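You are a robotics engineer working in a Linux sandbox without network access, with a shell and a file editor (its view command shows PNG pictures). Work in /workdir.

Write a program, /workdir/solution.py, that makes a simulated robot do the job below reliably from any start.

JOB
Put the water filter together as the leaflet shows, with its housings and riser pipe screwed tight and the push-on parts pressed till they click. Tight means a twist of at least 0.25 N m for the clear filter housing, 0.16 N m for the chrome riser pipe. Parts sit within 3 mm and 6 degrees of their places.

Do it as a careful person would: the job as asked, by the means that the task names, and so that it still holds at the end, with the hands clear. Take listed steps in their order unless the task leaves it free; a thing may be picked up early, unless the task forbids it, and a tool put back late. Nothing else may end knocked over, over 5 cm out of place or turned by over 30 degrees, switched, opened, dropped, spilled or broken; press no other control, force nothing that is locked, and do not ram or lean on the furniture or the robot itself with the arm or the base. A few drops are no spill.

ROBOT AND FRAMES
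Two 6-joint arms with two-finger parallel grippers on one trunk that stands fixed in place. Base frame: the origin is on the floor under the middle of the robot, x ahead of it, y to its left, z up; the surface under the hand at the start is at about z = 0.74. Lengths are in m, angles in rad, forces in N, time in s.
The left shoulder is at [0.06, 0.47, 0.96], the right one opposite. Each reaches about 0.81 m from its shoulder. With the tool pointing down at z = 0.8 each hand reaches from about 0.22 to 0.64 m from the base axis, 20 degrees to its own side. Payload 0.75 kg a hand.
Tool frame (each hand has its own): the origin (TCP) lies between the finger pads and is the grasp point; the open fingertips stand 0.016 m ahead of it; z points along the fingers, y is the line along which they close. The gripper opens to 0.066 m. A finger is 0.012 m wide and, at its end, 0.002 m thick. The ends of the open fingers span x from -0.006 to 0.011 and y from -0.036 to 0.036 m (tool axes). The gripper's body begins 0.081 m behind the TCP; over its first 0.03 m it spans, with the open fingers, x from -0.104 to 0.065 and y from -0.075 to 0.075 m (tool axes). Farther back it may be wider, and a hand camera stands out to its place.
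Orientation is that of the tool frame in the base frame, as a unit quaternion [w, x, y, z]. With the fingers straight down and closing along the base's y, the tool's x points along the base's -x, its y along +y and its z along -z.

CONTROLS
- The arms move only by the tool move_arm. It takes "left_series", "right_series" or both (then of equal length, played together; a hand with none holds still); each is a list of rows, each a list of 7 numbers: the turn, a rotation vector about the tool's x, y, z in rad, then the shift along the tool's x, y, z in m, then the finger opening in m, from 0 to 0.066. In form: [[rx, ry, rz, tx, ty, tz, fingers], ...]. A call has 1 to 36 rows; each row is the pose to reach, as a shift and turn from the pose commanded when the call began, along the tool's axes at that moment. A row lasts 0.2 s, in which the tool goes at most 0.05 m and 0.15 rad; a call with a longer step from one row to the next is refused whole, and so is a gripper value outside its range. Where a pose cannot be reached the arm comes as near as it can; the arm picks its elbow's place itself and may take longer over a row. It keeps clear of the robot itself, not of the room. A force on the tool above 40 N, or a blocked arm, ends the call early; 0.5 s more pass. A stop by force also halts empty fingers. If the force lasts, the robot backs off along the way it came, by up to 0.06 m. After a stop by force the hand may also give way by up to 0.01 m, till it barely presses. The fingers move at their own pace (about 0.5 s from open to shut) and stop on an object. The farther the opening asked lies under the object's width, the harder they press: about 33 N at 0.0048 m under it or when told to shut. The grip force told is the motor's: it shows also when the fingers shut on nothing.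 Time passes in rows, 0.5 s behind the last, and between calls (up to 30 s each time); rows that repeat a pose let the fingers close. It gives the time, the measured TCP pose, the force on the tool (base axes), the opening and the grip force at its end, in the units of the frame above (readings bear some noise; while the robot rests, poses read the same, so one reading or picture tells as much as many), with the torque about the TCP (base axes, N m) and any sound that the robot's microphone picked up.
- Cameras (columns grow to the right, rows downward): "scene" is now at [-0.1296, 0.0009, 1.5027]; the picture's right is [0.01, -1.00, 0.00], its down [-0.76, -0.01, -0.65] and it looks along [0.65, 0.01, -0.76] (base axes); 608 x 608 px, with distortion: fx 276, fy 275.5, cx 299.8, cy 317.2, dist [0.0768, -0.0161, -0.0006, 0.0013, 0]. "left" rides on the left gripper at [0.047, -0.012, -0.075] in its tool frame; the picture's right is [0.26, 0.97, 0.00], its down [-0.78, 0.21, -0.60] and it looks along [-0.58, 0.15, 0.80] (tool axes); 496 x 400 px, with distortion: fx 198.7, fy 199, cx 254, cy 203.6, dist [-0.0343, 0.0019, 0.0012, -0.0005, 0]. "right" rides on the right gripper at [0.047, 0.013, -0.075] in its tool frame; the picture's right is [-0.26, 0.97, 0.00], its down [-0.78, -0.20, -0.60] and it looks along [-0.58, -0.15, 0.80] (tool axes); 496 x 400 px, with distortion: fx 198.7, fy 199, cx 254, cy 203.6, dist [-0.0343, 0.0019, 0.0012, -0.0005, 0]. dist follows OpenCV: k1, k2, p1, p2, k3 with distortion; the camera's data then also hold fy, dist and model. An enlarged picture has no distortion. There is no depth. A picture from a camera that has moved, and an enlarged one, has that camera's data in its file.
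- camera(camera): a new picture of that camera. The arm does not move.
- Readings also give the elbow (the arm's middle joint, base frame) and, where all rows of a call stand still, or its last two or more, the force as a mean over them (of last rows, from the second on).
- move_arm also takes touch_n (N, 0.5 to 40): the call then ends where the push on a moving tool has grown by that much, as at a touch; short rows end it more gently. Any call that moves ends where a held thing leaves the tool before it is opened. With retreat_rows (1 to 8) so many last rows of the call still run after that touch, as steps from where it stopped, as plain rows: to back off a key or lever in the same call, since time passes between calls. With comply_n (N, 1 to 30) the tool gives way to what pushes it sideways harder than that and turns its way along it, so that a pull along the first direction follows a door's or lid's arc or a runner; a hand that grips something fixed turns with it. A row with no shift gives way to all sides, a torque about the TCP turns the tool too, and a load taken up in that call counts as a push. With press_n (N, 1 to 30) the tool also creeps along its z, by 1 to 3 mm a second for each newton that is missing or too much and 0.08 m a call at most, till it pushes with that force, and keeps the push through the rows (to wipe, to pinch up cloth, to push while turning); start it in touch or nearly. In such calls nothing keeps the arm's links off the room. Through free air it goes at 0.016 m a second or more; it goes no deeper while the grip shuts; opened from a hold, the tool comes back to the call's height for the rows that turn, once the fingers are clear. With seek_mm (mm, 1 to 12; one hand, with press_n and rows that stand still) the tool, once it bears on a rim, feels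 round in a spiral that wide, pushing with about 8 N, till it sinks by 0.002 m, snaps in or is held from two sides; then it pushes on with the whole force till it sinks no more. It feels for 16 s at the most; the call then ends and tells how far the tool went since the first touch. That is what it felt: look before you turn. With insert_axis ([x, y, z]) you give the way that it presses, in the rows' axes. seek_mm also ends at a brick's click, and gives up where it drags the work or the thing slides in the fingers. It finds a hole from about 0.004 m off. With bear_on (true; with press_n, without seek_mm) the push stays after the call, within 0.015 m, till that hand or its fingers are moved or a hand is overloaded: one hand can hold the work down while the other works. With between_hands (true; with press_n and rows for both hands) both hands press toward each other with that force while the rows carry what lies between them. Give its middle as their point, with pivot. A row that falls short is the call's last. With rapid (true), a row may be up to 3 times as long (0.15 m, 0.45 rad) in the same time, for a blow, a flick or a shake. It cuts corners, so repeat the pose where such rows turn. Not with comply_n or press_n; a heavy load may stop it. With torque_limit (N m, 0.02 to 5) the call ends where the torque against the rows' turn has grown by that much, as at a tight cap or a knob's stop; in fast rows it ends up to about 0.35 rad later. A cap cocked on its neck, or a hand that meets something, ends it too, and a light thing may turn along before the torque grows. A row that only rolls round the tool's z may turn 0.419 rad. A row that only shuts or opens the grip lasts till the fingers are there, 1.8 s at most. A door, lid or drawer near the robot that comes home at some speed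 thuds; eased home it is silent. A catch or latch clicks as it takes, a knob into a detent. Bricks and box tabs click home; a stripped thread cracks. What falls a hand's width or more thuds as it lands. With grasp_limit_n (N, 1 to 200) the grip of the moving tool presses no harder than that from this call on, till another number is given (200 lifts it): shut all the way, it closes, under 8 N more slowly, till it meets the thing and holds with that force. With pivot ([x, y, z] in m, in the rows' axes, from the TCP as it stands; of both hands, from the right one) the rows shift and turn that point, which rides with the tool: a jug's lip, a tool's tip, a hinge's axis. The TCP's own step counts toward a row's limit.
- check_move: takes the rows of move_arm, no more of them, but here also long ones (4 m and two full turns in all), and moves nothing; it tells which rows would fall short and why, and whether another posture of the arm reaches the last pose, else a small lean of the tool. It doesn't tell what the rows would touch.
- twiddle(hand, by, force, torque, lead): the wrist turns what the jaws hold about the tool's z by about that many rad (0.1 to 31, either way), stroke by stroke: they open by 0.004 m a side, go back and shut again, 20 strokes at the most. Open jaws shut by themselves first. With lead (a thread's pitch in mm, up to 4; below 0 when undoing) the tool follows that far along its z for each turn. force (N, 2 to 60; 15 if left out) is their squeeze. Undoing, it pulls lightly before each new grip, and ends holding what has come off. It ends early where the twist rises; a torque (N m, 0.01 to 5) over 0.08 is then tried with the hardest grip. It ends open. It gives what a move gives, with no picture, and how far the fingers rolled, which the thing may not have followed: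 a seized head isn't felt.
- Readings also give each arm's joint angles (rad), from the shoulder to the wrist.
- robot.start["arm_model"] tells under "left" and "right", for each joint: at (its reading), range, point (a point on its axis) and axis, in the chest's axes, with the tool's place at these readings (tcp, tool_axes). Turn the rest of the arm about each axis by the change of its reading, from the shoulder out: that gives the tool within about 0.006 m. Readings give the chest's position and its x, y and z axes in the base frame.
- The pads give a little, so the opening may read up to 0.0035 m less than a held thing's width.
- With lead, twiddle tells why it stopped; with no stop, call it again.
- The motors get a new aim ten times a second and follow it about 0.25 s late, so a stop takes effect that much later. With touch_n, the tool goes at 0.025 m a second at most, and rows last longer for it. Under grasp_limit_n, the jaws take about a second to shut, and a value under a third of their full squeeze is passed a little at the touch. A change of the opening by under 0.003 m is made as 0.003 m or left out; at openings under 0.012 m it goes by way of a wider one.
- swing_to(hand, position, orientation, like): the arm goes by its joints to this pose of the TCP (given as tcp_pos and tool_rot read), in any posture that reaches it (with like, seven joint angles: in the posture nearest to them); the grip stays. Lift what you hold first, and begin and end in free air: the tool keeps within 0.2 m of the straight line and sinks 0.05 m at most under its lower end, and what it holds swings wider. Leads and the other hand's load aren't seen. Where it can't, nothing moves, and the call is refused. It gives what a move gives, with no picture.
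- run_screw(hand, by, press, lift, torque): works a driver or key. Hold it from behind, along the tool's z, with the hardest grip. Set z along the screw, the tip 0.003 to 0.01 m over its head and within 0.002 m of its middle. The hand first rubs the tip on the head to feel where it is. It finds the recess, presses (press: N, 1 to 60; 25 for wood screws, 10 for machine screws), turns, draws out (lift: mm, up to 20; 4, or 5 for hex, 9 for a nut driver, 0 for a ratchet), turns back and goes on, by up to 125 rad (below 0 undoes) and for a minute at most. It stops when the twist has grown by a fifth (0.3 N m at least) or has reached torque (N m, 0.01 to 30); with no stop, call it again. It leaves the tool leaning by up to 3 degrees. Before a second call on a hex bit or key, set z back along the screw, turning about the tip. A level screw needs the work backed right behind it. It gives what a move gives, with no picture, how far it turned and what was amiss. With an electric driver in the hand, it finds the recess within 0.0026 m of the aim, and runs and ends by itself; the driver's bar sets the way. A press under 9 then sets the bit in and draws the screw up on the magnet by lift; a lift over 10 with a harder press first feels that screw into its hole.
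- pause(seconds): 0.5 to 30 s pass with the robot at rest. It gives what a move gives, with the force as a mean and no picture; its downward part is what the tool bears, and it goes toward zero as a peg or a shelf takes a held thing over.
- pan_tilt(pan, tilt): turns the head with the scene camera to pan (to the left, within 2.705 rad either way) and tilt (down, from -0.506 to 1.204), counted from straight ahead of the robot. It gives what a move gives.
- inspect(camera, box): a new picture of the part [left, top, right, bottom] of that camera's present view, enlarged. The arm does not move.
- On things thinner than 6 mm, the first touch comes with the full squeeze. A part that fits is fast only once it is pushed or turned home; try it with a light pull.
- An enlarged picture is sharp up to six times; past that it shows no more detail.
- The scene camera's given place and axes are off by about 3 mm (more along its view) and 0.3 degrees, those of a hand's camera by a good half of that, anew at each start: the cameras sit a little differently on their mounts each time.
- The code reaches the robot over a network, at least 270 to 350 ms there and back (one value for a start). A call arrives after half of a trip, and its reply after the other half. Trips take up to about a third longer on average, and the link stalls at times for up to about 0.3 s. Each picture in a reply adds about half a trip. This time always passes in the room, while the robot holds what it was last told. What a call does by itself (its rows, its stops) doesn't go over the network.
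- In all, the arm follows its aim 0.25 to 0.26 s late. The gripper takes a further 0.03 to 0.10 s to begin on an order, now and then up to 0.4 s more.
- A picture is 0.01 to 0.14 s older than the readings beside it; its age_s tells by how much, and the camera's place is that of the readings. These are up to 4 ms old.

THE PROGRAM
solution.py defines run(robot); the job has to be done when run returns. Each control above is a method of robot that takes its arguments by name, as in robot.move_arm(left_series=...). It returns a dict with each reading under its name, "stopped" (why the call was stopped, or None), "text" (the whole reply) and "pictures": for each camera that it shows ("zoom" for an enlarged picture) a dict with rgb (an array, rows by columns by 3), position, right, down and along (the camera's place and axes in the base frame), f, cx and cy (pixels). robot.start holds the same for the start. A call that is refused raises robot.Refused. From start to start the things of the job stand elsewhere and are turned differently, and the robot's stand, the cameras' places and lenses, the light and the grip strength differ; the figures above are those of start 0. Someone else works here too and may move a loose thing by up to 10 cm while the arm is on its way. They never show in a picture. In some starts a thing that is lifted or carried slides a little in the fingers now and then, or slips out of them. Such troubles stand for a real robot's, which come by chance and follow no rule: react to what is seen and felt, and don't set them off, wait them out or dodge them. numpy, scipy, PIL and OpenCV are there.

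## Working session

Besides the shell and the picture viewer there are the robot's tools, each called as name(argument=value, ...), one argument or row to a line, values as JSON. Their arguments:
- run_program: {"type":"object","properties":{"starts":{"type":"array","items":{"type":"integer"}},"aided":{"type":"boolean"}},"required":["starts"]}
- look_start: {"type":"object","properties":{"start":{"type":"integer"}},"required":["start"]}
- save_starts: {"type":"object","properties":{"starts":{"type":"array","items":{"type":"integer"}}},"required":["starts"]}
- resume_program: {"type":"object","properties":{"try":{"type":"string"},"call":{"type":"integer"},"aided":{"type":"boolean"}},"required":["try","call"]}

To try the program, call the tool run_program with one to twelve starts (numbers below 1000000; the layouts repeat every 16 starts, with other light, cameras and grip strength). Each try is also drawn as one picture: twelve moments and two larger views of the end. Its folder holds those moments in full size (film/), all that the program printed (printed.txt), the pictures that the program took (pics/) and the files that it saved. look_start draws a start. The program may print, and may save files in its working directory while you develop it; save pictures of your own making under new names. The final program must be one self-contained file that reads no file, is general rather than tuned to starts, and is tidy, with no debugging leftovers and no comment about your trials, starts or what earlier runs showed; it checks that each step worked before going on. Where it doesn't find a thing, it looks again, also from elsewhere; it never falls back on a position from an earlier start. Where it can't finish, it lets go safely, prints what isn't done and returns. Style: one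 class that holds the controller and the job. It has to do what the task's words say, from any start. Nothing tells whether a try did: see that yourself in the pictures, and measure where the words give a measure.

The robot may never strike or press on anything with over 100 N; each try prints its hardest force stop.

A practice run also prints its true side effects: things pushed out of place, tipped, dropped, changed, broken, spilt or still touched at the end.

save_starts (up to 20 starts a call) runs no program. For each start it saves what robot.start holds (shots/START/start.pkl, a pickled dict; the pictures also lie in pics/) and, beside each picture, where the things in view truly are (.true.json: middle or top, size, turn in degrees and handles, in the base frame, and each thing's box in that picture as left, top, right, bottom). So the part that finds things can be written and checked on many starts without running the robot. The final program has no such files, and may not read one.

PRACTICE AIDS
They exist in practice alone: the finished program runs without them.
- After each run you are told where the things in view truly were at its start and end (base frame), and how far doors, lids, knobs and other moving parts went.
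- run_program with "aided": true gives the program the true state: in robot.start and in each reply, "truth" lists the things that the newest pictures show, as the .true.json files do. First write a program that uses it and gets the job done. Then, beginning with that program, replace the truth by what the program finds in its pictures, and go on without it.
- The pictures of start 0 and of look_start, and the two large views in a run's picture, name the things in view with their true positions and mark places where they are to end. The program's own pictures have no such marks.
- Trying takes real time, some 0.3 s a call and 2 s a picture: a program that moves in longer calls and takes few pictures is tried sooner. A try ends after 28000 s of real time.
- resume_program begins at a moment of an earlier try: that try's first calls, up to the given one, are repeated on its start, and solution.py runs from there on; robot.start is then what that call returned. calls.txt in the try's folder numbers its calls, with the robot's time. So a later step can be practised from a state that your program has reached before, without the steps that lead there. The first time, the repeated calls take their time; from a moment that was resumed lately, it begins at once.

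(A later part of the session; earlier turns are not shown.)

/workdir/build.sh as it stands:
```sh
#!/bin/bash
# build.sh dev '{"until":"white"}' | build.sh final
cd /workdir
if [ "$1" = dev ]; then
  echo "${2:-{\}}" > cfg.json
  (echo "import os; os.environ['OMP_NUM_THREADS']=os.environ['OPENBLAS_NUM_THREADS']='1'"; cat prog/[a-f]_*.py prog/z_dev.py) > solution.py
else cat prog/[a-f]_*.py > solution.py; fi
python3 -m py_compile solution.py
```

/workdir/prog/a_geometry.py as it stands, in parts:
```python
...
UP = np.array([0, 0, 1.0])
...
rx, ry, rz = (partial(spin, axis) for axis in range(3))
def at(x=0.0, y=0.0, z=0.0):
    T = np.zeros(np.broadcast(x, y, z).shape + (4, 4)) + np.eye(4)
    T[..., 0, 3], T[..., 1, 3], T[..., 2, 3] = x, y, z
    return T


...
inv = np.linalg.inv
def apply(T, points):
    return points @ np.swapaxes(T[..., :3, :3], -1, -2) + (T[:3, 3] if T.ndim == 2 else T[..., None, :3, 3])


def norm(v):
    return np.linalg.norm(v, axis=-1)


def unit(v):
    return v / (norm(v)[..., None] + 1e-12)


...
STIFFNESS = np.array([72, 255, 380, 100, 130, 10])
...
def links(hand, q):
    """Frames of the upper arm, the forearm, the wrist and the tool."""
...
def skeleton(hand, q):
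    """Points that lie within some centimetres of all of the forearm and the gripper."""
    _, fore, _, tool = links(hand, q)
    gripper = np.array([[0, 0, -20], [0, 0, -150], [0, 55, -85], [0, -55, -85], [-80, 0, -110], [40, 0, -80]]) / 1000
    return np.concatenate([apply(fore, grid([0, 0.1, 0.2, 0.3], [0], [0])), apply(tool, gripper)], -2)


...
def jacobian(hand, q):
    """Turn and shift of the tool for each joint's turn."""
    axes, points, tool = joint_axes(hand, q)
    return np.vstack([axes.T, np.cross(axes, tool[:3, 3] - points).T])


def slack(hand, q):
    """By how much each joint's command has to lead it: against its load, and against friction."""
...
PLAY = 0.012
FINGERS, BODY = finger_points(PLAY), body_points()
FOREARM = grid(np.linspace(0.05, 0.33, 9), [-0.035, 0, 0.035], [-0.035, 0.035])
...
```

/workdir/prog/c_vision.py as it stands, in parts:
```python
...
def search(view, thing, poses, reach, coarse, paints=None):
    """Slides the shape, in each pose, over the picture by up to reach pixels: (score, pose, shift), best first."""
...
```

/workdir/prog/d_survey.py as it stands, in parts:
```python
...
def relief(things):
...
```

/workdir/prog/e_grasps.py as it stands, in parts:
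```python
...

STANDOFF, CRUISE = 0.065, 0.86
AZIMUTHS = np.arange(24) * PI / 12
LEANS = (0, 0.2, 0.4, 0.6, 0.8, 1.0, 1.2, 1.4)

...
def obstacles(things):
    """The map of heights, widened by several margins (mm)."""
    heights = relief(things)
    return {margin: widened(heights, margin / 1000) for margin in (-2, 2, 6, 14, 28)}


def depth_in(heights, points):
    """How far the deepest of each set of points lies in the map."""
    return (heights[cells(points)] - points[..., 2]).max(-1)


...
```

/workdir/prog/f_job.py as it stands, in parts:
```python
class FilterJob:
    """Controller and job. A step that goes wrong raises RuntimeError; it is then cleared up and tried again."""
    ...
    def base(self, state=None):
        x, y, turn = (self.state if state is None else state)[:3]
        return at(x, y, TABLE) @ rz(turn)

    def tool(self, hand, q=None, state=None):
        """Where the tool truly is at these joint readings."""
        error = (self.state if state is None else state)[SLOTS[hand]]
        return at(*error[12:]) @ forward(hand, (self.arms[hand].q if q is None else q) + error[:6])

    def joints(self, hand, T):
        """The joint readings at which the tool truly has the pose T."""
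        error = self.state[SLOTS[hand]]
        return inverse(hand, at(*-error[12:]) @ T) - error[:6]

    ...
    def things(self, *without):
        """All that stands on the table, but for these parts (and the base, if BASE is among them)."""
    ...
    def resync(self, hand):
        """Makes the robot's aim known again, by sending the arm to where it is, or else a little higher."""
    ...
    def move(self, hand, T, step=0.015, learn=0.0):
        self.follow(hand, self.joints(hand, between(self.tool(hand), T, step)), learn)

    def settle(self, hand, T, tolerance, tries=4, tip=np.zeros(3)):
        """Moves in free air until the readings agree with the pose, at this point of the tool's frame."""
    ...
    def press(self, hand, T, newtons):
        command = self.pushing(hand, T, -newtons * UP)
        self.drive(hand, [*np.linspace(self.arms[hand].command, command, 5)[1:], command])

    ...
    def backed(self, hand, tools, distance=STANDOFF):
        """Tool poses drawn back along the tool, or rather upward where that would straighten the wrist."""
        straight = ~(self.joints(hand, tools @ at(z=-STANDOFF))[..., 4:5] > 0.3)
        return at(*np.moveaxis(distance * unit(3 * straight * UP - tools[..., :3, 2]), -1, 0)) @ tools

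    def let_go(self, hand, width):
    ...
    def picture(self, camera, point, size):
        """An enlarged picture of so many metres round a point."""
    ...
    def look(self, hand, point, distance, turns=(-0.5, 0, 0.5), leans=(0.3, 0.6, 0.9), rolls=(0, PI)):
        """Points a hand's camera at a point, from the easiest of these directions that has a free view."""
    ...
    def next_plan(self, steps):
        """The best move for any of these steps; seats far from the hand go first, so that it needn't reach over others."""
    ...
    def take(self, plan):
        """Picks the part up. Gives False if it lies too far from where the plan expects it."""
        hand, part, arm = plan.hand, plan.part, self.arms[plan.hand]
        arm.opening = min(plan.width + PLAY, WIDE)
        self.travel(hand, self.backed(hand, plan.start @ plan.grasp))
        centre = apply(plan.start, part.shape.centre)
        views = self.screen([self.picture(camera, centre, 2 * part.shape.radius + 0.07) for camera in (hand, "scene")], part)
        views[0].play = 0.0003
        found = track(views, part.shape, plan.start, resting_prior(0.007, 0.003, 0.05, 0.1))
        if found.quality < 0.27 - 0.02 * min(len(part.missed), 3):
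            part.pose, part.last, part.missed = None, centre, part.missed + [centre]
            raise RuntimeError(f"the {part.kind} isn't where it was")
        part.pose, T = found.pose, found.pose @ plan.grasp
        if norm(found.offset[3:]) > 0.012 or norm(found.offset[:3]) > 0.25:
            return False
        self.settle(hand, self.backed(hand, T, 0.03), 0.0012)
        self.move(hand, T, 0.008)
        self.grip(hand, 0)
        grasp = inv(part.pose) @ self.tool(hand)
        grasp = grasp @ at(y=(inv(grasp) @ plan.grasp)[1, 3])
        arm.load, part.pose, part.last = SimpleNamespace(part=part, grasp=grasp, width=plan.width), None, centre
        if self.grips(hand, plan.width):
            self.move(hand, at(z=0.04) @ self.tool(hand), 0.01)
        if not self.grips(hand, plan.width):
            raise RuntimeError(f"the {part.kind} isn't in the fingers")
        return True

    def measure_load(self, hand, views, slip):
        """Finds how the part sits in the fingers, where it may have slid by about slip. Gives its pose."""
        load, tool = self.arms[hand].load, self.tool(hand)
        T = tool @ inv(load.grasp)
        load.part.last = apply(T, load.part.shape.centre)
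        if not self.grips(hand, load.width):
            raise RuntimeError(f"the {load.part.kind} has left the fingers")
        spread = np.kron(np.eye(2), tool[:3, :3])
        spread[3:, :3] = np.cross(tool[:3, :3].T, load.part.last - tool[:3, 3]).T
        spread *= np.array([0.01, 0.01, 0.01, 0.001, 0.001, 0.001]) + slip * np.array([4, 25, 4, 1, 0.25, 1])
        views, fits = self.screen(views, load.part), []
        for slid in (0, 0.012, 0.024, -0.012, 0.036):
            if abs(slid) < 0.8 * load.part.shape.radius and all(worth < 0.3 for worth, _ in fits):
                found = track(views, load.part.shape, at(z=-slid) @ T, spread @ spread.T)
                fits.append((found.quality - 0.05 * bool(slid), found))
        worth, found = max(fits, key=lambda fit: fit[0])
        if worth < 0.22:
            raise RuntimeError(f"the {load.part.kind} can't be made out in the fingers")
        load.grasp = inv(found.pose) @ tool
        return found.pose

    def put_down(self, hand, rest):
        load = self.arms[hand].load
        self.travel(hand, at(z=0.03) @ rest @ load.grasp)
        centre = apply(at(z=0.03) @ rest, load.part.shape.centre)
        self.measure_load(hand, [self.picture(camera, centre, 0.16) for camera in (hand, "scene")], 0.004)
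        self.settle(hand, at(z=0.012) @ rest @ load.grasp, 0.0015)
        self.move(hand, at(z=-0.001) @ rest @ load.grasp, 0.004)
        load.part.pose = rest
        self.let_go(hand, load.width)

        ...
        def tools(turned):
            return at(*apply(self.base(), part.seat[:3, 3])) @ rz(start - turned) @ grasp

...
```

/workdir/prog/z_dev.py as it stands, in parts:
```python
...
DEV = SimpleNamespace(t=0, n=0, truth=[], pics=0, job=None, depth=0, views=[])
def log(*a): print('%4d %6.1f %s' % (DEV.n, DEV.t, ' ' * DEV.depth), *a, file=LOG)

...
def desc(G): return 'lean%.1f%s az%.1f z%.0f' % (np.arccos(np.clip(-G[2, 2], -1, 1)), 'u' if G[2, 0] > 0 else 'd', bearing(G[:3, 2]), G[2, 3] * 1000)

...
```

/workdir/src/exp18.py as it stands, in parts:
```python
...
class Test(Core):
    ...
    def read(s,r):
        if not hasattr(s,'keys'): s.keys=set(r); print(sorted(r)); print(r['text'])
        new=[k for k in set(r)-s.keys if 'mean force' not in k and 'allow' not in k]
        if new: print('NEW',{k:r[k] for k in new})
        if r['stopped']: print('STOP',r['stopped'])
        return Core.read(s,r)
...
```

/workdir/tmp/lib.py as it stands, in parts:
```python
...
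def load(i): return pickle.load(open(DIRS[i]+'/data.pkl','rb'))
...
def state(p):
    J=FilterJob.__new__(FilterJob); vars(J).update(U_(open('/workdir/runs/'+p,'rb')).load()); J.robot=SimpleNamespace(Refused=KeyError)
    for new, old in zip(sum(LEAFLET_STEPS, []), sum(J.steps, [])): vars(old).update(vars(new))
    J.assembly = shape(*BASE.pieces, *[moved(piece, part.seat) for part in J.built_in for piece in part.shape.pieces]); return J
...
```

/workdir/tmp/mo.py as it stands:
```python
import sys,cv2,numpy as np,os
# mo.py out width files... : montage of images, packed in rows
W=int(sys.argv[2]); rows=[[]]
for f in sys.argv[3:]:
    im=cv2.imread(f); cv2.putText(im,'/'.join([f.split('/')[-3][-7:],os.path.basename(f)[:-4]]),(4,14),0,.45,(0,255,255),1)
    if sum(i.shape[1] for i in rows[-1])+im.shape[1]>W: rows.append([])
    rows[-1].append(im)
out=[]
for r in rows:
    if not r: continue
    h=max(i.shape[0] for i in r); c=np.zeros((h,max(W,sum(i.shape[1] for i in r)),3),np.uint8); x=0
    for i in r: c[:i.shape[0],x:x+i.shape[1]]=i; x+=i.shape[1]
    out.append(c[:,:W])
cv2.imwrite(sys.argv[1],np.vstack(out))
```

```bash
cd /workdir && cat > tmp/ph.py <<'E'
exec(open('/workdir/tmp/lib.py').read())
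np.set_printoptions(precision=3)
def phantom(hand,q):
    J=jacobian(hand,q); tau=slack(hand,q)[1]*STIFFNESS; A=np.linalg.inv(J.T)[3:]*tau
    S=np.array(list(product((-1,1),repeat=6))); return norm(S@A.T).max(), norm(A.T)
import re
for run,st in (('051_start61',122),('047_start36',194),('051_start61',66),('051_start56',779)):
    f=sorted(glob.glob(f'/workdir/runs/{run}/st/*.pkl')); f=[a for a in f if int(os.path.basename(a)[:4])<=st][-1]
    J=state(f[len('/workdir/runs/'):]); steps=next([s for s in g if not s.done] for g in J.steps if not all(s.done for s in g)); p=J.next_plan(steps)
    T=p.start@p.grasp
    for U in (T,J.backed(p.hand,T)):
        q=J.joints(p.hand,U); B=apply(U,BODY); maps=obstacles(J.things(p.part))
        print(run,p.hand,'%.1f'%p.cost,U[:3,3],'q',q,'ph',*phantom(p.hand,q),'\n   body minx',B[B[:,0].argmin()],'minz',B[B[:,2].argmin()],'depth',depth_in(maps[2],B),depth_in(maps[14],B))
E
python tmp/ph.py; ls runs/051_start61/pics | awk -F_ '$1>=120 && $1<=150' | grep png | tr '\n' ' '; ls runs/051_start61/film
```

```text
051_start61 left 1.8 [0.354 0.382 0.766] q [ 0.549  0.33   2.574 -1.965  0.474  2.823] ph 20.279280048055757 [ 0.545 13.558  7.753  4.023  1.303  0.274] 
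   body minx [0.206 0.374 0.928] minz [0.275 0.334 0.786] depth -0.04604979711927415 -0.036402898287808516
051_start61 left 1.8 [0.32  0.372 0.82 ] q [ 0.681  0.038  2.653 -1.406  0.495  2.338] ph 20.682230093079724 [ 0.606 13.632  8.213  4.14   1.432  0.307] 
   body minx [0.171 0.365 0.982] minz [0.24  0.325 0.84 ] depth -0.10044631525547232 -0.09993543419556039
047_start36 left 2.2 [0.388 0.348 0.769] q [ 0.606  0.378  2.406 -1.662  0.454  2.413] ph 18.825954219359076 [ 0.451 12.304  8.413  3.693  0.835  0.264] 
   body minx [0.24  0.339 0.931] minz [0.308 0.3   0.789] depth -0.048767394677842746 -0.03801005737845409
047_start36 left 2.2 [0.353 0.338 0.823] q [ 0.717  0.134  2.48  -1.246  0.526  2.059] ph 19.121745137348267 [ 0.489 12.215  8.722  3.024  1.477  0.235] 
   body minx [0.206 0.329 0.986] minz [0.274 0.29  0.843] depth -0.10338044916048306 -0.10156316837063384
051_start61 left 1.1 [0.371 0.228 0.767] q [ 0.868  0.454  2.232 -1.451  0.458  2.313] ph 18.630459718862895 [ 0.386 11.643  9.129  3.162  0.902  0.234] 
   body minx [0.227 0.26  0.929] minz [0.283 0.203 0.788] depth -0.04755982236840317 -0.03769984321572373
051_start61 left 1.1 [0.336 0.228 0.821] q [ 0.961  0.237  2.313 -1.142  0.541  2.057] ph 18.598313152374764 [ 0.414 11.508  9.274  2.439  1.471  0.198] 
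   body minx [0.191 0.26  0.983] minz [0.247 0.203 0.842] depth -0.1018507253551364 -0.10127724844776209
051_start56 right 4.5 [ 0.309 -0.397  0.767] q [ 0.835  0.436  2.663 -1.652  0.785  2.683] ph 19.510277966055238 [ 0.631 14.581  6.862  2.966  0.302  0.21 ] 
   body minx [ 0.145 -0.346  0.904] minz [ 0.229 -0.348  0.764] depth -0.024405694212508267 -0.010216061662236542
051_start56 right 4.5 [ 0.27  -0.373  0.812] q [ 1.079  0.192  2.696 -1.214  0.837  2.4  ] ph 20.03377426991317 [ 0.639 14.356  7.359  2.643  1.433  0.197] 
   body minx [ 0.106 -0.322  0.949] minz [ 0.189 -0.324  0.81 ] depth 0.021989287105987798 0.057396172695505565
120_zoom.png 123_zoom.png 124_zoom.png 133_zoom.png 134_zoom.png 135_zoom.png 138_zoom.png 139_zoom.png 140_zoom.png 147_zoom.png 148_zoom.png 149_zoom.png 00_0s.png
01_60s.png
02_115s.png
03_185s.png
04_295s.png
05_461s.png
06_642s.png
07_838s.png
08_1032s.png
09_1272s.png
10_1570s.png
11_1934s.png
```

```bash
cd /workdir && sed -n '8,30p;114,160p' prog/z_dev.py | cut -c1-260; ls runs/051_start61/st | head -8; sed -n 120,132p runs/051_start61/calls.txt; ls tmp/e*.py | tail -3; cat $(ls -t tmp/e[0-9]*.py | head -1)
```

```text
def tkind(t): return ([v for k, v in KEY.items() if k in t['name']] + [t['name']])[0]
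NAMED = {**SHAPES, 'BASE': BASE, 'GB': GREEN_BOARD, 'BB': BEIGE_BOARD, 'LEAF': LEAFLET}
CFG = json.load(open('/workdir/cfg.json'))
LOG = open('log.txt', 'w', buffering=1)
DEV = SimpleNamespace(t=0, n=0, truth=[], pics=0, job=None, depth=0, views=[])
def log(*a): print('%4d %6.1f %s' % (DEV.n, DEV.t, ' ' * DEV.depth), *a, file=LOG)

class Proxy:
    def __init__(s, robot): s.r, s.start, s.Refused = robot, robot.start, robot.Refused
    def __getattr__(s, name):
        f = getattr(s.r, name)
        def call(**k):
            try: r = f(**k)
            except s.Refused as e:
                DEV.n += CFG.get('count_refused', 0); log('REFUSED', name, str(e)[:300]); raise
            DEV.n += 1; DEV.t = r.get('time_s', DEV.t)
            if r.get('truth'):
                new = r['truth']; DEV.truth = new + [t for t in DEV.truth if not any(t['name'] == a['name'] and (norm(np.subtract(t['centre'], a['centre'])) < .03 or tkind(t) not in ('ring', 'housing')) for a in new)]
            if r.get('heard'): log('HEARD', r['heard'])
            if r.get('stopped') or 'out of reach' in r['text']: log('STOP', name, r.get('stopped'), '|', ' '.join(l for l in r['text'].split('\n') if 'reach' in l or 'stop' in l)[:400])
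            return r
        return call

    def advance(s, steps):
        os.makedirs('st', exist_ok=True); d = {k: v for k, v in vars(s).items() if k not in ('robot', 'assembly', 'prepare')}
        with open('st/%04d.pkl' % DEV.n, 'wb') as f: P(f).dump(d)
        log('=== ADVANCE', steps[0].kind, 'cpu %.0f' % time.process_time(), *[(t['centre'], t['yaw']) for t in DEV.truth if tkind(t) == 'base'])
        if steps[0].kind == CFG.get('until') or DEV.t > CFG.get('tmax', 1e9): raise KeyboardInterrupt
        super().advance(steps)
    def prepare(s):
        if CFG.get('resume'):
            d = U(open(CFG['resume'], 'rb')).load(); vars(s).update(d); DEV.n = int(os.path.basename(CFG['resume'])[:4]); s.note(s.robot.r.pause(seconds=.5)); DEV.n += 1
            s.assembly = shape(*BASE.pieces, *[moved(piece, part.seat) for part in s.built_in for piece in part.shape.pieces])
            for new, old in zip(sum(LEAFLET_STEPS, []), sum(s.steps, [])): vars(old).update({'turned': 0, 'fast': False, **vars(old), **vars(new)})
            for arm in s.arms.values(): vars(arm).update({"halted": False, "unlucky": [], "white": np.array([1.5, 1.5, 1.5]), **vars(arm)})
            for part in s.parts: vars(part).update({"missed": [], **vars(part)})
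            raise Resumed
        super().prepare()
class Resumed(Exception): pass

def traced(name):
    f = getattr(Dev, name)
    def g(s, *a, **k):
        log(name, *[x if isinstance(x, (str, int, float)) else getattr(x, 'kind', '') for x in a]); DEV.depth += 1; DEV.quiet = 0
        try: return f(s, *a, **k)
        except RuntimeError as e:
            if not getattr(e, 'told', 0): log('MISHAP', e); e.told = 1
            raise
        finally: DEV.depth -= 1
    setattr(Dev, name, g)
for name in 'survey take put_down insert lower push_home turn seat_of secure drag recover review set_aside finish'.split():
    if hasattr(Dev, name): traced(name)

def run(robot):
    job = DEV.job = Dev.__new__(Dev) if CFG.get('resume') else Dev(Proxy(robot)); DEV.quiet = 0; job.robot = Proxy(robot); job.snapped = False
    try:
        if CFG.get('resume'):
            try: job.prepare()
            except Resumed: job.prepare = lambda: None
        if CFG.get('exp'): exec(open(CFG['exp']).read(), globals()); experiment(job)
        else: job.run()
    except KeyboardInterrupt: log('until')
    except Exception: log('CRASH', traceback.format_exc()); print(traceback.format_exc()[-600:])
    import resource
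    log('END cpu %.0f mem %d' % (time.process_time(), resource.getrusage(0).ru_maxrss / 1000), 'undone', [s.kind for s in sum(job.steps, []) if not s.done])
0066.pkl
0097.pkl
0122.pkl
0142.pkl
0175.pkl
0206.pkl
0237.pkl
0272.pkl
120 223.0 s inspect
121 223.6 s inspect
122 224.1 s inspect
123 229.7 s move_arm
124 230.0 s inspect
125 230.6 s inspect
126 232.4 s move_arm
127 233.8 s move_arm
128 235.1 s move_arm
129 236.6 s move_arm
130 238.8 s move_arm
131 239.8 s swing_to
132 244.0 s move_arm
tmp/e34.py
tmp/e35.py
tmp/ed.py
def experiment(s):
    R = np.random.default_rng(1); maps = obstacles(s.things()); res = {}
    def sink(hand, T, tip, gain):
        for n in range(6):
            s.follow(hand, s.joints(hand, at(z=np.array([.005, .005, .0025, 0])) @ T), gain)
            if norm((apply(s.tool(hand), tip) - apply(T, tip))[:2]) < .0006: break
        return n + 1
    poses, widths, costs = grasps('connector'); s.park('left')
    for k in range(14):
        hand = 'right'
        while True:
            seat = at(R.uniform(.33, .62), R.uniform(-.12, .15), .86); G = poses[R.integers(len(poses)), R.integers(24)]
            lean = np.arccos(-G[2, 2])
            if .5 < lean < 1.1 and norm(seat[:2, 3] - SHOULDER[hand][:2]) > .5 and s.effort(hand, (seat @ G)[None], .018, maps)[0] < 2.5: break
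        tip = inv(G)[:3, 3]; o = []
        for m in (0, .5, .8):
            s.travel(hand, at(z=.03) @ seat @ G); FilterJob.settle(s, hand, at(z=.004) @ seat @ G, .002, 2, tip); n0 = DEV.n
            if m: sink(hand, seat @ G, tip, m)
            else: FilterJob.settle(s, hand, seat @ G, .0009, 5, tip)
            n = DEV.n - n0; e0 = (apply(s.tool(hand), tip) - seat[:3, 3]) * 1000
            s.move(hand, at(z=-.005) @ seat @ G, .003); e = (apply(s.tool(hand), tip) - seat[:3, 3]) * 1000
            res.setdefault(m, []).append(norm(e[:2])); o.append('n%d %.1f>%.1f z%.1f' % (n, norm(e0[:2]), norm(e[:2]), e0[2]))
        log('q', np.int32(s.arms[hand].q * 10), ' | '.join(o))
    for m in res: log(m, np.sort(res[m]), '%.2f' % np.mean(res[m]))
```

```bash
cd /workdir && cat > tmp/e36.py <<'E'
def experiment(s):
    steps = [t for t in s.steps[0] if not t.done]; hand = 'left'; q0 = s.arms[hand].q.copy()
    s.arms[hand].opening = s.reading['left_opening']; s.resync(hand)
    p = FilterJob.next_plan(s, steps); T = at(-.0013, 0, .0014) @ p.start @ p.grasp; s.arms[hand].opening = p.width + PLAY
    log('T', T[:3, 3] * 1000, desc(p.grasp), 'q', s.joints(hand, T) * 100)
    c = T[:3, 3] + [-.04, -.02, .05]
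    s.look('right', c, .4, leans=(1.0, 1.2))
    for d in (.03, .02, .012, .006, .003, 0):
        try: s.move(hand, s.backed(hand, T, d), .004)
        except RuntimeError as e: log(e)
        log(d, 'miss', (s.tool(hand)[:3, 3] - s.backed(hand, T, d)[:3, 3]) * 1000, 'F', np.array(s.reading['left_ft_force']), 'M', s.reading['left_moment'], 'q', s.arms[hand].q * 100, 'lead', (s.arms[hand].command - s.arms[hand].q - slack(hand, s.arms[hand].q)[0]) * 1000)
    for cam in ('right', 'scene'):
        cv2.imwrite('v_%s.png' % cam, s.picture(cam, c, .4).rgb[..., ::-1])
    cv2.imwrite('v_left.png', s.picture('left', T[:3, 3], .12).rgb[..., ::-1])
E
./build.sh dev '{"resume":"/workdir/runs/051_start61/st/0122.pkl","exp":"/workdir/tmp/e36.py"}'
```

```text
(no output)
```

resume_program(
  try="051_start61",
  call=129,
  aided=true,
)

```text
start 61: the program ran to its end; ended at 252 s after 12 calls; force stops 0; side effects: filter left is still touched; picture: runs/052_start61/film.png
truly, at the start (base frame, m): white filter base middle [0.437, 0.008, 0.764], turned 147.0 degrees; red seal ring middle [0.365, 0.361, 0.757], turned 95.0 degrees; white sediment cartridge middle [0.741, -0.304, 0.78], turned -41.0 degrees; red seal ring middle [0.371, 0.284, 0.757], turned 95.0 degrees; black carbon cartridge middle [0.522, -0.293, 0.788], turned 120.0 degrees; red seal ring middle [0.377, 0.206, 0.757], turned 95.0 degrees; green mineral cartridge middle [0.561, -0.211, 0.788], turned -80.0 degrees; clear filter housing middle [0.471, 0.369, 0.774], turned -46.0 degrees; clear filter housing middle [0.501, 0.294, 0.793], turned 95.0 degrees; clear filter housing middle [0.507, 0.216, 0.793], turned 95.0 degrees; chrome riser pipe middle [0.553, -0.387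, 0.759], turned -41.0 degrees; chrome swivel spout middle [0.417, -0.347, 0.757], turned 138.0 degrees; blue tap knob middle [0.391, -0.215, 0.756], turned -137.0 degrees; orange hose connector middle [0.332, -0.145, 0.749], turned 103.0 degrees; beige cartridge board middle [0.437, -0.279, 0.751], turned -90.0 degrees; green housing board middle [0.441, 0.289, 0.747], turned -85.0 degrees
truly, at the end (base frame, m): white filter base middle [0.437, 0.008, 0.764], turned 147.0 degrees; red seal ring middle [0.365, 0.361, 0.755], turned 95.0 degrees; red seal ring middle [0.437, 0.008, 0.772], turned 17.0 degrees; black carbon cartridge middle [0.522, -0.293, 0.788], turned 120.0 degrees; red seal ring middle [0.446, 0.494, 0.742], turned 86.0 degrees; green mineral cartridge middle [0.561, -0.211, 0.788], turned -80.0 degrees; clear filter housing middle [0.471, 0.369, 0.773], turned -46.0 degrees; clear filter housing middle [0.501, 0.294, 0.793], turned 95.0 degrees; clear filter housing middle [0.507, 0.216, 0.792], turned 95.0 degrees; chrome riser pipe middle [0.553, -0.387, 0.759], turned -41.0 degrees; chrome swivel spout middle [0.417, -0.347, 0.757], turned 138.0 degrees; blue tap knob middle [0.391, -0.215, 0.756], turned -137.0 degrees; orange hose connector middle [0.332, -0.145, 0.749], turned 103.0 degrees; green housing board middle [0.441, 0.289, 0.746], turned -85.0 degrees
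```

```bash
cd /workdir && ./build.sh final; sed 's/  */ /g' runs/052_start61/log.txt | cut -c1-260; python tmp/mo.py tmp/a.png 1500 runs/052_start61/v_right.png runs/052_start61/v_scene.png runs/052_start61/v_left.png
```

```text
 123 0.0 resync left [ 0.1 2.8 -3. 2.7 1.6 -1.7]
 124 239.0 T [353. 381.6 767.6] lean0.6d az0.3 z14 q [ 55.2 32.2 257.9 -195.6 47.4 281.5]
 126 243.4 0.03 miss [-1.4 0.7 -1.3] F [-4.6 3.3 2.2] M [0.16, -0.13, -0.01] q [ 61.3 19.4 262.6 -172.4 46.9 261.8] lead [ -4.1 6.5 -9.9 13.3 -8.2 -11.7]
 127 244.9 0.02 miss [-0.4 0.2 -0.4] F [-4.3 0.7 3.9] M [0.14, -0.17, 0.15] q [ 59.3 23.7 260.7 -178.5 46.8 266.5] lead [ -4. 9.2 -3.7 -19.9 -6.5 21.5]
 128 246.2 0.012 miss [-1.4 0.2 -1.2] F [-4.1 1.9 3.8] M [0.02, -0.04, 0.08] q [ 57.8 27.3 259.8 -185.4 46.8 272.6] lead [ -5. 7.9 -5.9 -15.9 -1.4 16.2]
 129 247.5 0.006 miss [-1.3 -0.9 -0.7] F [-10.7 0.9 11.1] M [-0.28, 0.27, 0.0] q [ 57.2 29.9 258.8 -190.1 47.5 276.8] lead [-10.1 8.3 -5.8 -15.1 0.6 13.3]
 130 248.8 0.003 miss [-1.9 -1.9 1. ] F [-9.6 2.9 14.4] M [-0.11, 0.13, 0.06] q [ 56.9 30.4 258.8 -192.9 47.5 278.9] lead [-13. 16. -10.4 -9.3 -7.9 10.9]
 131 250.1 0 miss [-2.8 -2.7 2.5] F [-19.4 2.6 30.2] M [-0.19, 0.58, 0.01] q [ 56.7 31. 258.8 -195.1 47.6 280.8] lead [-16.2 23.6 -14.8 -8.9 -6.7 10. ]
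 134 250.1 END cpu 1 mem 132 undone ['ring', 'ring', 'white', 'black', 'green', 'housing', 'housing', 'housing', 'connector', 'riser', 'spout', 'knob']
```

View /workdir/tmp/a.png

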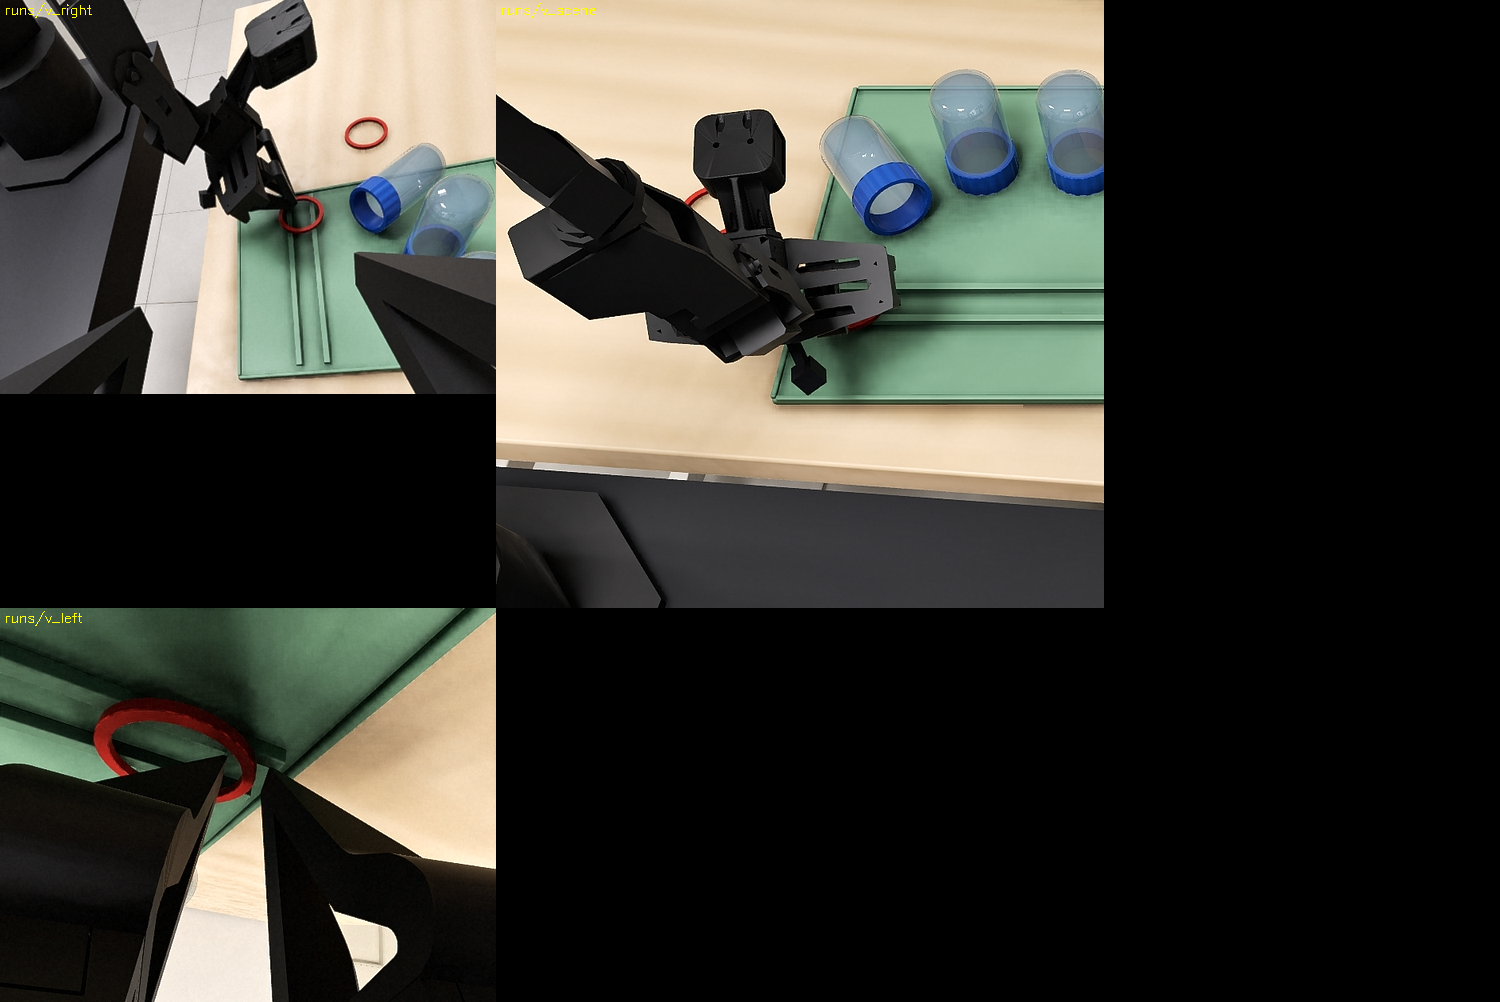

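```bash
cd /workdir && python - <<'E'
import glob,re
from itertools import groupby
for d in sorted(glob.glob('runs/04[4-9]_*')+glob.glob('runs/051_*')):
    try: L=open(d+'/log.txt').read().split('\n')
    except: continue
    ctx=''; rows=[]
    for l in L:
        w=l.split()
        if len(w)<3: continue
        if w[2] in('take','insert','seat_of','put_down','survey'): ctx=w[2]
        if w[2]=='track' and ctx in('insert','put_down'):
            m=re.search(r'd=\[(.*?)\]',l); rows.append((w[0],ctx,w[3],w[4],w[5],w[6],'%.0f'%float(m.group(1).split()[2]) if m else '?'))
    for k,g in groupby(rows,key=lambda r:r[:4]):
        g=list(g)
        if len(g)>1: print(d[5:],*k,'|',' | '.join(' '.join(r[4:]) for r in g))
E
```

```text
047_start34 1454 insert spout slr | q0.27 n102 4 | q0.23 n130 -7 | q0.17 n150 -19 | q0.27 n104 8
047_start45 974 insert spout slr | q0.30 n82 2 | q0.22 n102 -9 | q0.19 n113 -19 | q0.26 n80 10
051_start67 882 put_down riser rs | q0.27 n29 4 | q0.28 n21 -8 | q0.33 n14 -19 | q0.31 n31 19 | q0.29 n9 -32
```

```bash
cd /workdir && cat > tmp/ph2.py <<'E'
exec(open('/workdir/tmp/lib.py').read())
np.set_printoptions(precision=3)
for run,st in (('051_start67',836),):
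    f=sorted(glob.glob(f'/workdir/runs/{run}/st/*.pkl')); f=[a for a in f if int(os.path.basename(a)[:4])<=st][-1]
    J=state(f[len('/workdir/runs/'):]); steps=next([s for s in g if not s.done] for g in J.steps if not all(s.done for s in g)); p=J.next_plan(steps)
    T=J.base()@at(p.step.x,0,p.step.seat)@rz(p.spin)@p.grasp; print(p.cost,T[:3,2],T[:3,0])
    for U in (T,J.backed(p.hand,T)):
        q=J.joints(p.hand,U); B=apply(U,BODY); maps=obstacles(J.things(p.part)); F=apply(links(p.hand,q)[1],FOREARM)
        print(run,p.hand,U[:3,3],'q',q,'\n   body minx',B[B[:,0].argmin()],'depth',depth_in(maps[2],B),depth_in(maps[14],B),'forearm',F[F[:,0].argmin()],F[F[:,2].argmin()],depth_in(maps[2],F),'\n',skeleton(p.hand,q)[[0,-1]])
E
python tmp/ph2.py; grep -h "STOP.*out of reach" runs/04[0-9]_*/log.txt runs/051_*/log.txt | cut -c1-220; grep -n "^BODY\|^FOREARM" -A3 prog/a_geometry.py; sed -n 10,25p prog/d_survey.py
```

```text
4.220496483697895 [ 0.922 -0.347 -0.17 ] [-0.159  0.06  -0.985]
051_start67 right [ 0.425 -0.122  0.799] q [ 1.14   0.961  1.57  -1.42   1.377  2.482] 
   body minx [ 0.21  -0.075  0.805] depth -0.008630443810167976 -0.008630443810167976 forearm [ 0.145 -0.201  1.022] [ 0.276 -0.084  0.792] -0.05220376367114943 
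 [[ 0.177 -0.215  1.083]
 [ 0.345 -0.106  0.769]]
051_start67 right [ 0.365 -0.099  0.811] q [ 1.281  0.934  1.578 -1.303  1.461  2.472] 
   body minx [ 0.15  -0.053  0.816] depth 0.03842489142852967 0.03842489142852967 forearm [ 0.106 -0.194  1.029] [ 0.22  -0.055  0.803] 0.04697875555961761 
 [[ 0.139 -0.205  1.09 ]
 [ 0.285 -0.083  0.78 ]]
 955 1584.0  STOP move_arm None | right hand out of reach, approached as far as the arm can: row 5 (row 5: the arm would meet the robot's body; short by 0.009 m and 0.0 rad)
 811 1381.9   STOP move_arm None | right hand out of reach, approached as far as the arm can: row 16 (row 16: the arm would meet the robot's body; short by 0.015 m and 0.0 rad)
 780 1402.8   STOP move_arm None | right hand out of reach, approached as far as the arm can: row 27 (row 27: the arm would meet the robot's body; short by 0.015 m and 0.0 rad)
 797 1435.6   STOP move_arm None | right hand out of reach, approached as far as the arm can: row 22 (row 22: the arm would meet the robot's body; short by 0.015 m and 0.0 rad)
 858 1504.0  STOP move_arm None | right hand out of reach, approached as far as the arm can: row 5 (row 5: the arm would meet the robot's body; short by 0.003 m and 0.0 rad)
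241:FOREARM = grid(np.linspace(0.05, 0.33, 9), [-0.035, 0, 0.035], [-0.035, 0.035])
242-
243-
244-def fingers_at(width):
def cells(points):
    index = ((points[..., :2] - MAP_CORNER) / CELL).astype(int)
    return np.clip(index[..., 0], 0, MAP_SIZE[0] - 1), np.clip(index[..., 1], 0, MAP_SIZE[1] - 1)


def relief(things):
    heights = np.full(MAP_SIZE, TABLE, np.float32)
    heights[:cells(DECK)[0]] = DECK[2]
    for shoulder in SHOULDER.values():
        cv2.circle(heights, np.array(cells(shoulder))[::-1].tolist(), 58, 0.94, -1)
    for thing in things:
        points = apply(thing.pose, thing.shape.skin)
        np.maximum.at(heights, cells(points), points[:, 2].astype(np.float32))
    return cv2.morphologyEx(heights, cv2.MORPH_CLOSE, np.ones((2, 2)), anchor=(0, 0))
```

```bash
cd /workdir && python3 - <<'E'
def rep(f,a,b):
    s=open(f).read(); assert s.count(a)==1,(f,a,s.count(a)); open(f,'w').write(s.replace(a,b))
F='prog/f_job.py'
rep(F,'found.quality - 0.05 * bool(slid)','found.quality - 0.1 * bool(slid)')
rep(F,'''        """Tool poses drawn back along the tool, or rather upward where that would straighten the wrist."""
        straight = ~(self.joints(hand, tools @ at(z=-STANDOFF))[..., 4:5] > 0.3)
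        return at(*np.moveaxis(distance * unit(3 * straight * UP - tools[..., :3, 2]), -1, 0)) @ tools
''','''        """Tool poses drawn back along the tool, or rather upward where that would straighten the wrist or meet the deck."""
        back = tools @ at(z=-STANDOFF)
        upward = ~(self.joints(hand, back)[..., 4] > 0.3) | (depth_in(ROBOT_RELIEF, apply(back, BODY)) > 0)
        return at(*np.moveaxis(distance * unit(3 * upward[..., None] * UP - tools[..., :3, 2]), -1, 0)) @ tools

    def close_in(self, hand, T):
        """Moves on to a grasp, but no deeper once the fingertips bear on what the part lies on."""
        self.move(hand, self.backed(hand, T, 0.009), 0.008)
        bearing_on = self.reading[hand + "_ft_force"][2] + 10
        for distance in (0.0045, 0.002, 0):
            if self.reading[hand + "_ft_force"][2] < bearing_on:
                self.move(hand, self.backed(hand, T, distance))

    def touch_down(self, hand):
        """Lowers what is held until it sinks no more."""
        for _ in range(10):
            T = self.tool(hand)
            self.press(hand, at(z=-0.003) @ T, 3)
            if T[2, 3] - self.tool(hand)[2, 3] < 0.0015:
                break
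''')
rep(F,'''        self.settle(hand, self.backed(hand, T, 0.03), 0.0012)
        self.move(hand, T, 0.008)
''','''        self.settle(hand, self.backed(hand, T, 0.03), 0.0012)
        self.close_in(hand, T)
''')
rep(F,'''        self.move(hand, at(z=-0.001) @ rest @ load.grasp, 0.004)
        load.part.pose = rest
''','''        self.move(hand, rest @ load.grasp, 0.004)
        self.touch_down(hand)
        load.part.pose = rest
''')
rep('prog/e_grasps.py','''STANDOFF, CRUISE = 0.065, 0.86
''','''STANDOFF, CRUISE = 0.065, 0.86
ROBOT_RELIEF = relief([])
''')
rep('prog/z_dev.py','''    def advance(s, steps):
''','''    def close_in(s, hand, T):
        F, mv = [], s.move
        def move(*a, **k): mv(*a, **k); F.append(np.array(s.reading[hand + '_ft_force']))
        s.move = move
        try: super().close_in(hand, T)
        finally: del s.move
        log('closein', len(F), 'dFz', np.array(F)[1:, 2] - F[0][2], 'F', F[-1], 'miss', (inv(T) @ s.tool(hand))[:3, 3] * 1000)
    def touch_down(s, hand):
        T, n = s.tool(hand), DEV.n; super().touch_down(hand); log('touchdown', DEV.n - n, (s.tool(hand) - T)[:3, 3] * 1000)
    def advance(s, steps):
''')
E
./build.sh dev '{}'; (seq 0 15 | xargs -P 2 -n 2 timeout 520 python tmp/dry.py) 2>&1 | sort -n | sed 's/\[[^]]*\]//g' | cut -c1-260
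```

```text
0 rc1.2 rinL:0.5 rinL:0.5 rinL:1.4 blaR:0.2 greR:0.3 whiR:2.5 houL:0.6 houL:1.6 houL:2.1 conR>6.5 conL:3.4 risR:2.6 spoR>7.0 spoR:0.1 knoR:0.9 11s
1 rc0.6 rinL:1.3 rinL:1.3 rinL:1.3 whiR:0.3 blaR:0.2 greR:0.0 houL:0.6 houL:0.6 houL:0.6 conR>4.3 conL:1.2 risR:2.1 spoR:2.3 knoR:0.8 6s
2 drag(-1,-0.30,l) drag(1,-0.36,r) rc1.2 rinL:1.0 rinL:0.1 rinL:4.2 whiR:0.2 blaR:0.2 greR:0.3 houL:1.3 houL:0.5 houL>2.4 houR:0.6 conR:3.7 risR:1.2 spoR>8.9 spoR>3.7 spoR:0.3 knoR:1.1 19s
3 drag(-1,0.12,r) drag(1,0.60,r) rc3.8 rinL:0.8 rinL:2.1 rinL:1.7 greR:0.3 whiR:0.2 blaR:4.3 houL:1.2 houL:0.7 houL:4.3 conR:4.9 risR>4.9 risL:0.2 spoR>4.3 spoL:0.4 knoR>3.0 knoL:1.1 8s
4 drag(-1,0.36,r) rc2.8 rinL:0.6 rinL:0.9 rinL:1.7 whiR:1.0 blaR:0.2 greR:0.2 houL:0.7 houL:0.6 houL:0.6 conR>6.4 conL:2.8 risR:2.5 spoR:3.5 knoR:0.8 5s
5 drag(-1,-0.42,r) rc1.2 rinL:0.8 rinL:1.3 rinL>5.3 rinR:1.3 blaR:0.2 greR:0.2 whiR:1.3 houL:1.4 houL:0.6 houL>2.0 houR:0.6 conR:3.4 risR:1.7 spoR:1.7 knoR:1.0 4s
6 rc0.6 rinL:0.4 rinL:0.9 rinL:1.2 whiR:0.2 blaR:0.1 greR:0.1 houL:0.6 houL:0.4 houL:0.4 conR>7.8 conL:3.4 risR:1.7 spoR:3.1 knoR:0.8 6s
7 drag(-1,-0.60,l) rc0.1 rinL:1.3 rinL:0.7 rinL:0.7 whiR:0.4 blaR:0.2 greR:0.2 houL:1.0 houL:0.6 houL:0.4 conR:2.2 risR:1.9 spoR:5.6 knoR:1.1 4s
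8 rc2.3 rinL:0.2 rinL:1.8 rinL>4.0 rinR:1.7 whiR:0.2 blaR:0.2 greR:1.2 houL:1.2 houL:0.6 houL>2.4 houR:0.6 conR>5.9 conR:2.4 risR:3.0 spoR:2.5 knoR:0.8 6s
9 drag(-1,-0.18,l) rc1.2 rinL:1.7 rinL:1.3 rinL:0.7 greR:0.2 blaR:0.1 whiR:0.2 houL:0.6 houL:0.5 houL>1.8 houR:0.6 conR:2.1 risR:1.2 spoR>3.6 spoR:0.3 knoR:1.1 13s
10 drag(1,0.12,l) rc2.4 rinL:0.3 rinL:0.5 rinL:0.8 greR:0.9 blaR:0.2 whiR:0.2 houL:0.6 houL>5.7 houL:0.7 houL:4.6 conR:2.9 risR>3.4 risL:0.5 spoR>14.4 spoR>8.9 spoL:3.2 knoR>3.5 knoL:1.9 24s
11 rc1.2 rinL:0.3 rinL:0.7 rinL:0.8 blaR:0.3 greR:0.2 whiR>1.1 whiL:0.1 houL:0.5 houL:0.5 houL>1.8 houL:0.5 conR>5.1 conL:2.0 risR:3.5 spoR:4.4 knoR:0.9 7s
12 drag(-1,-0.12,r) rc1.2 rinL:0.7 rinL:0.2 rinL:4.0 whiR:0.2 blaR:0.1 greR:0.2 houL:0.7 houL:0.6 houL>4.4 houR:0.6 conR:4.0 risR:2.1 spoR:2.1 knoR:0.9 5s
13 rc0.0 rinL:0.9 rinL:0.5 rinL:1.4 whiR:0.3 blaR:0.2 greR:0.2 houL:1.2 houL:0.6 houL:0.8 conR:4.5 risR>7.2 risL:1.7 spoR:3.2 knoR:1.0 5s
14 drag(1,-0.18,l) rc0.4 rinL:1.3 rinL:1.1 rinL:1.2 whiR:0.2 blaR:0.2 greR:0.1 houL:1.2 houL:0.6 houL:1.0 conR:2.7 risR:2.4 spoR:2.3 knoR:0.9 5s
15 rc2.4 rinL:0.2 rinL:0.5 rinL:0.7 blaR:0.3 whiR:0.2 greR>1.7 greL:0.0 houL:0.6 houL:0.5 houL:0.7 conR:2.9 risR>2.8 risL:0.1 spoR>5.3 spoL:1.9 knoR>2.4 knoL:0.8 13s
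```

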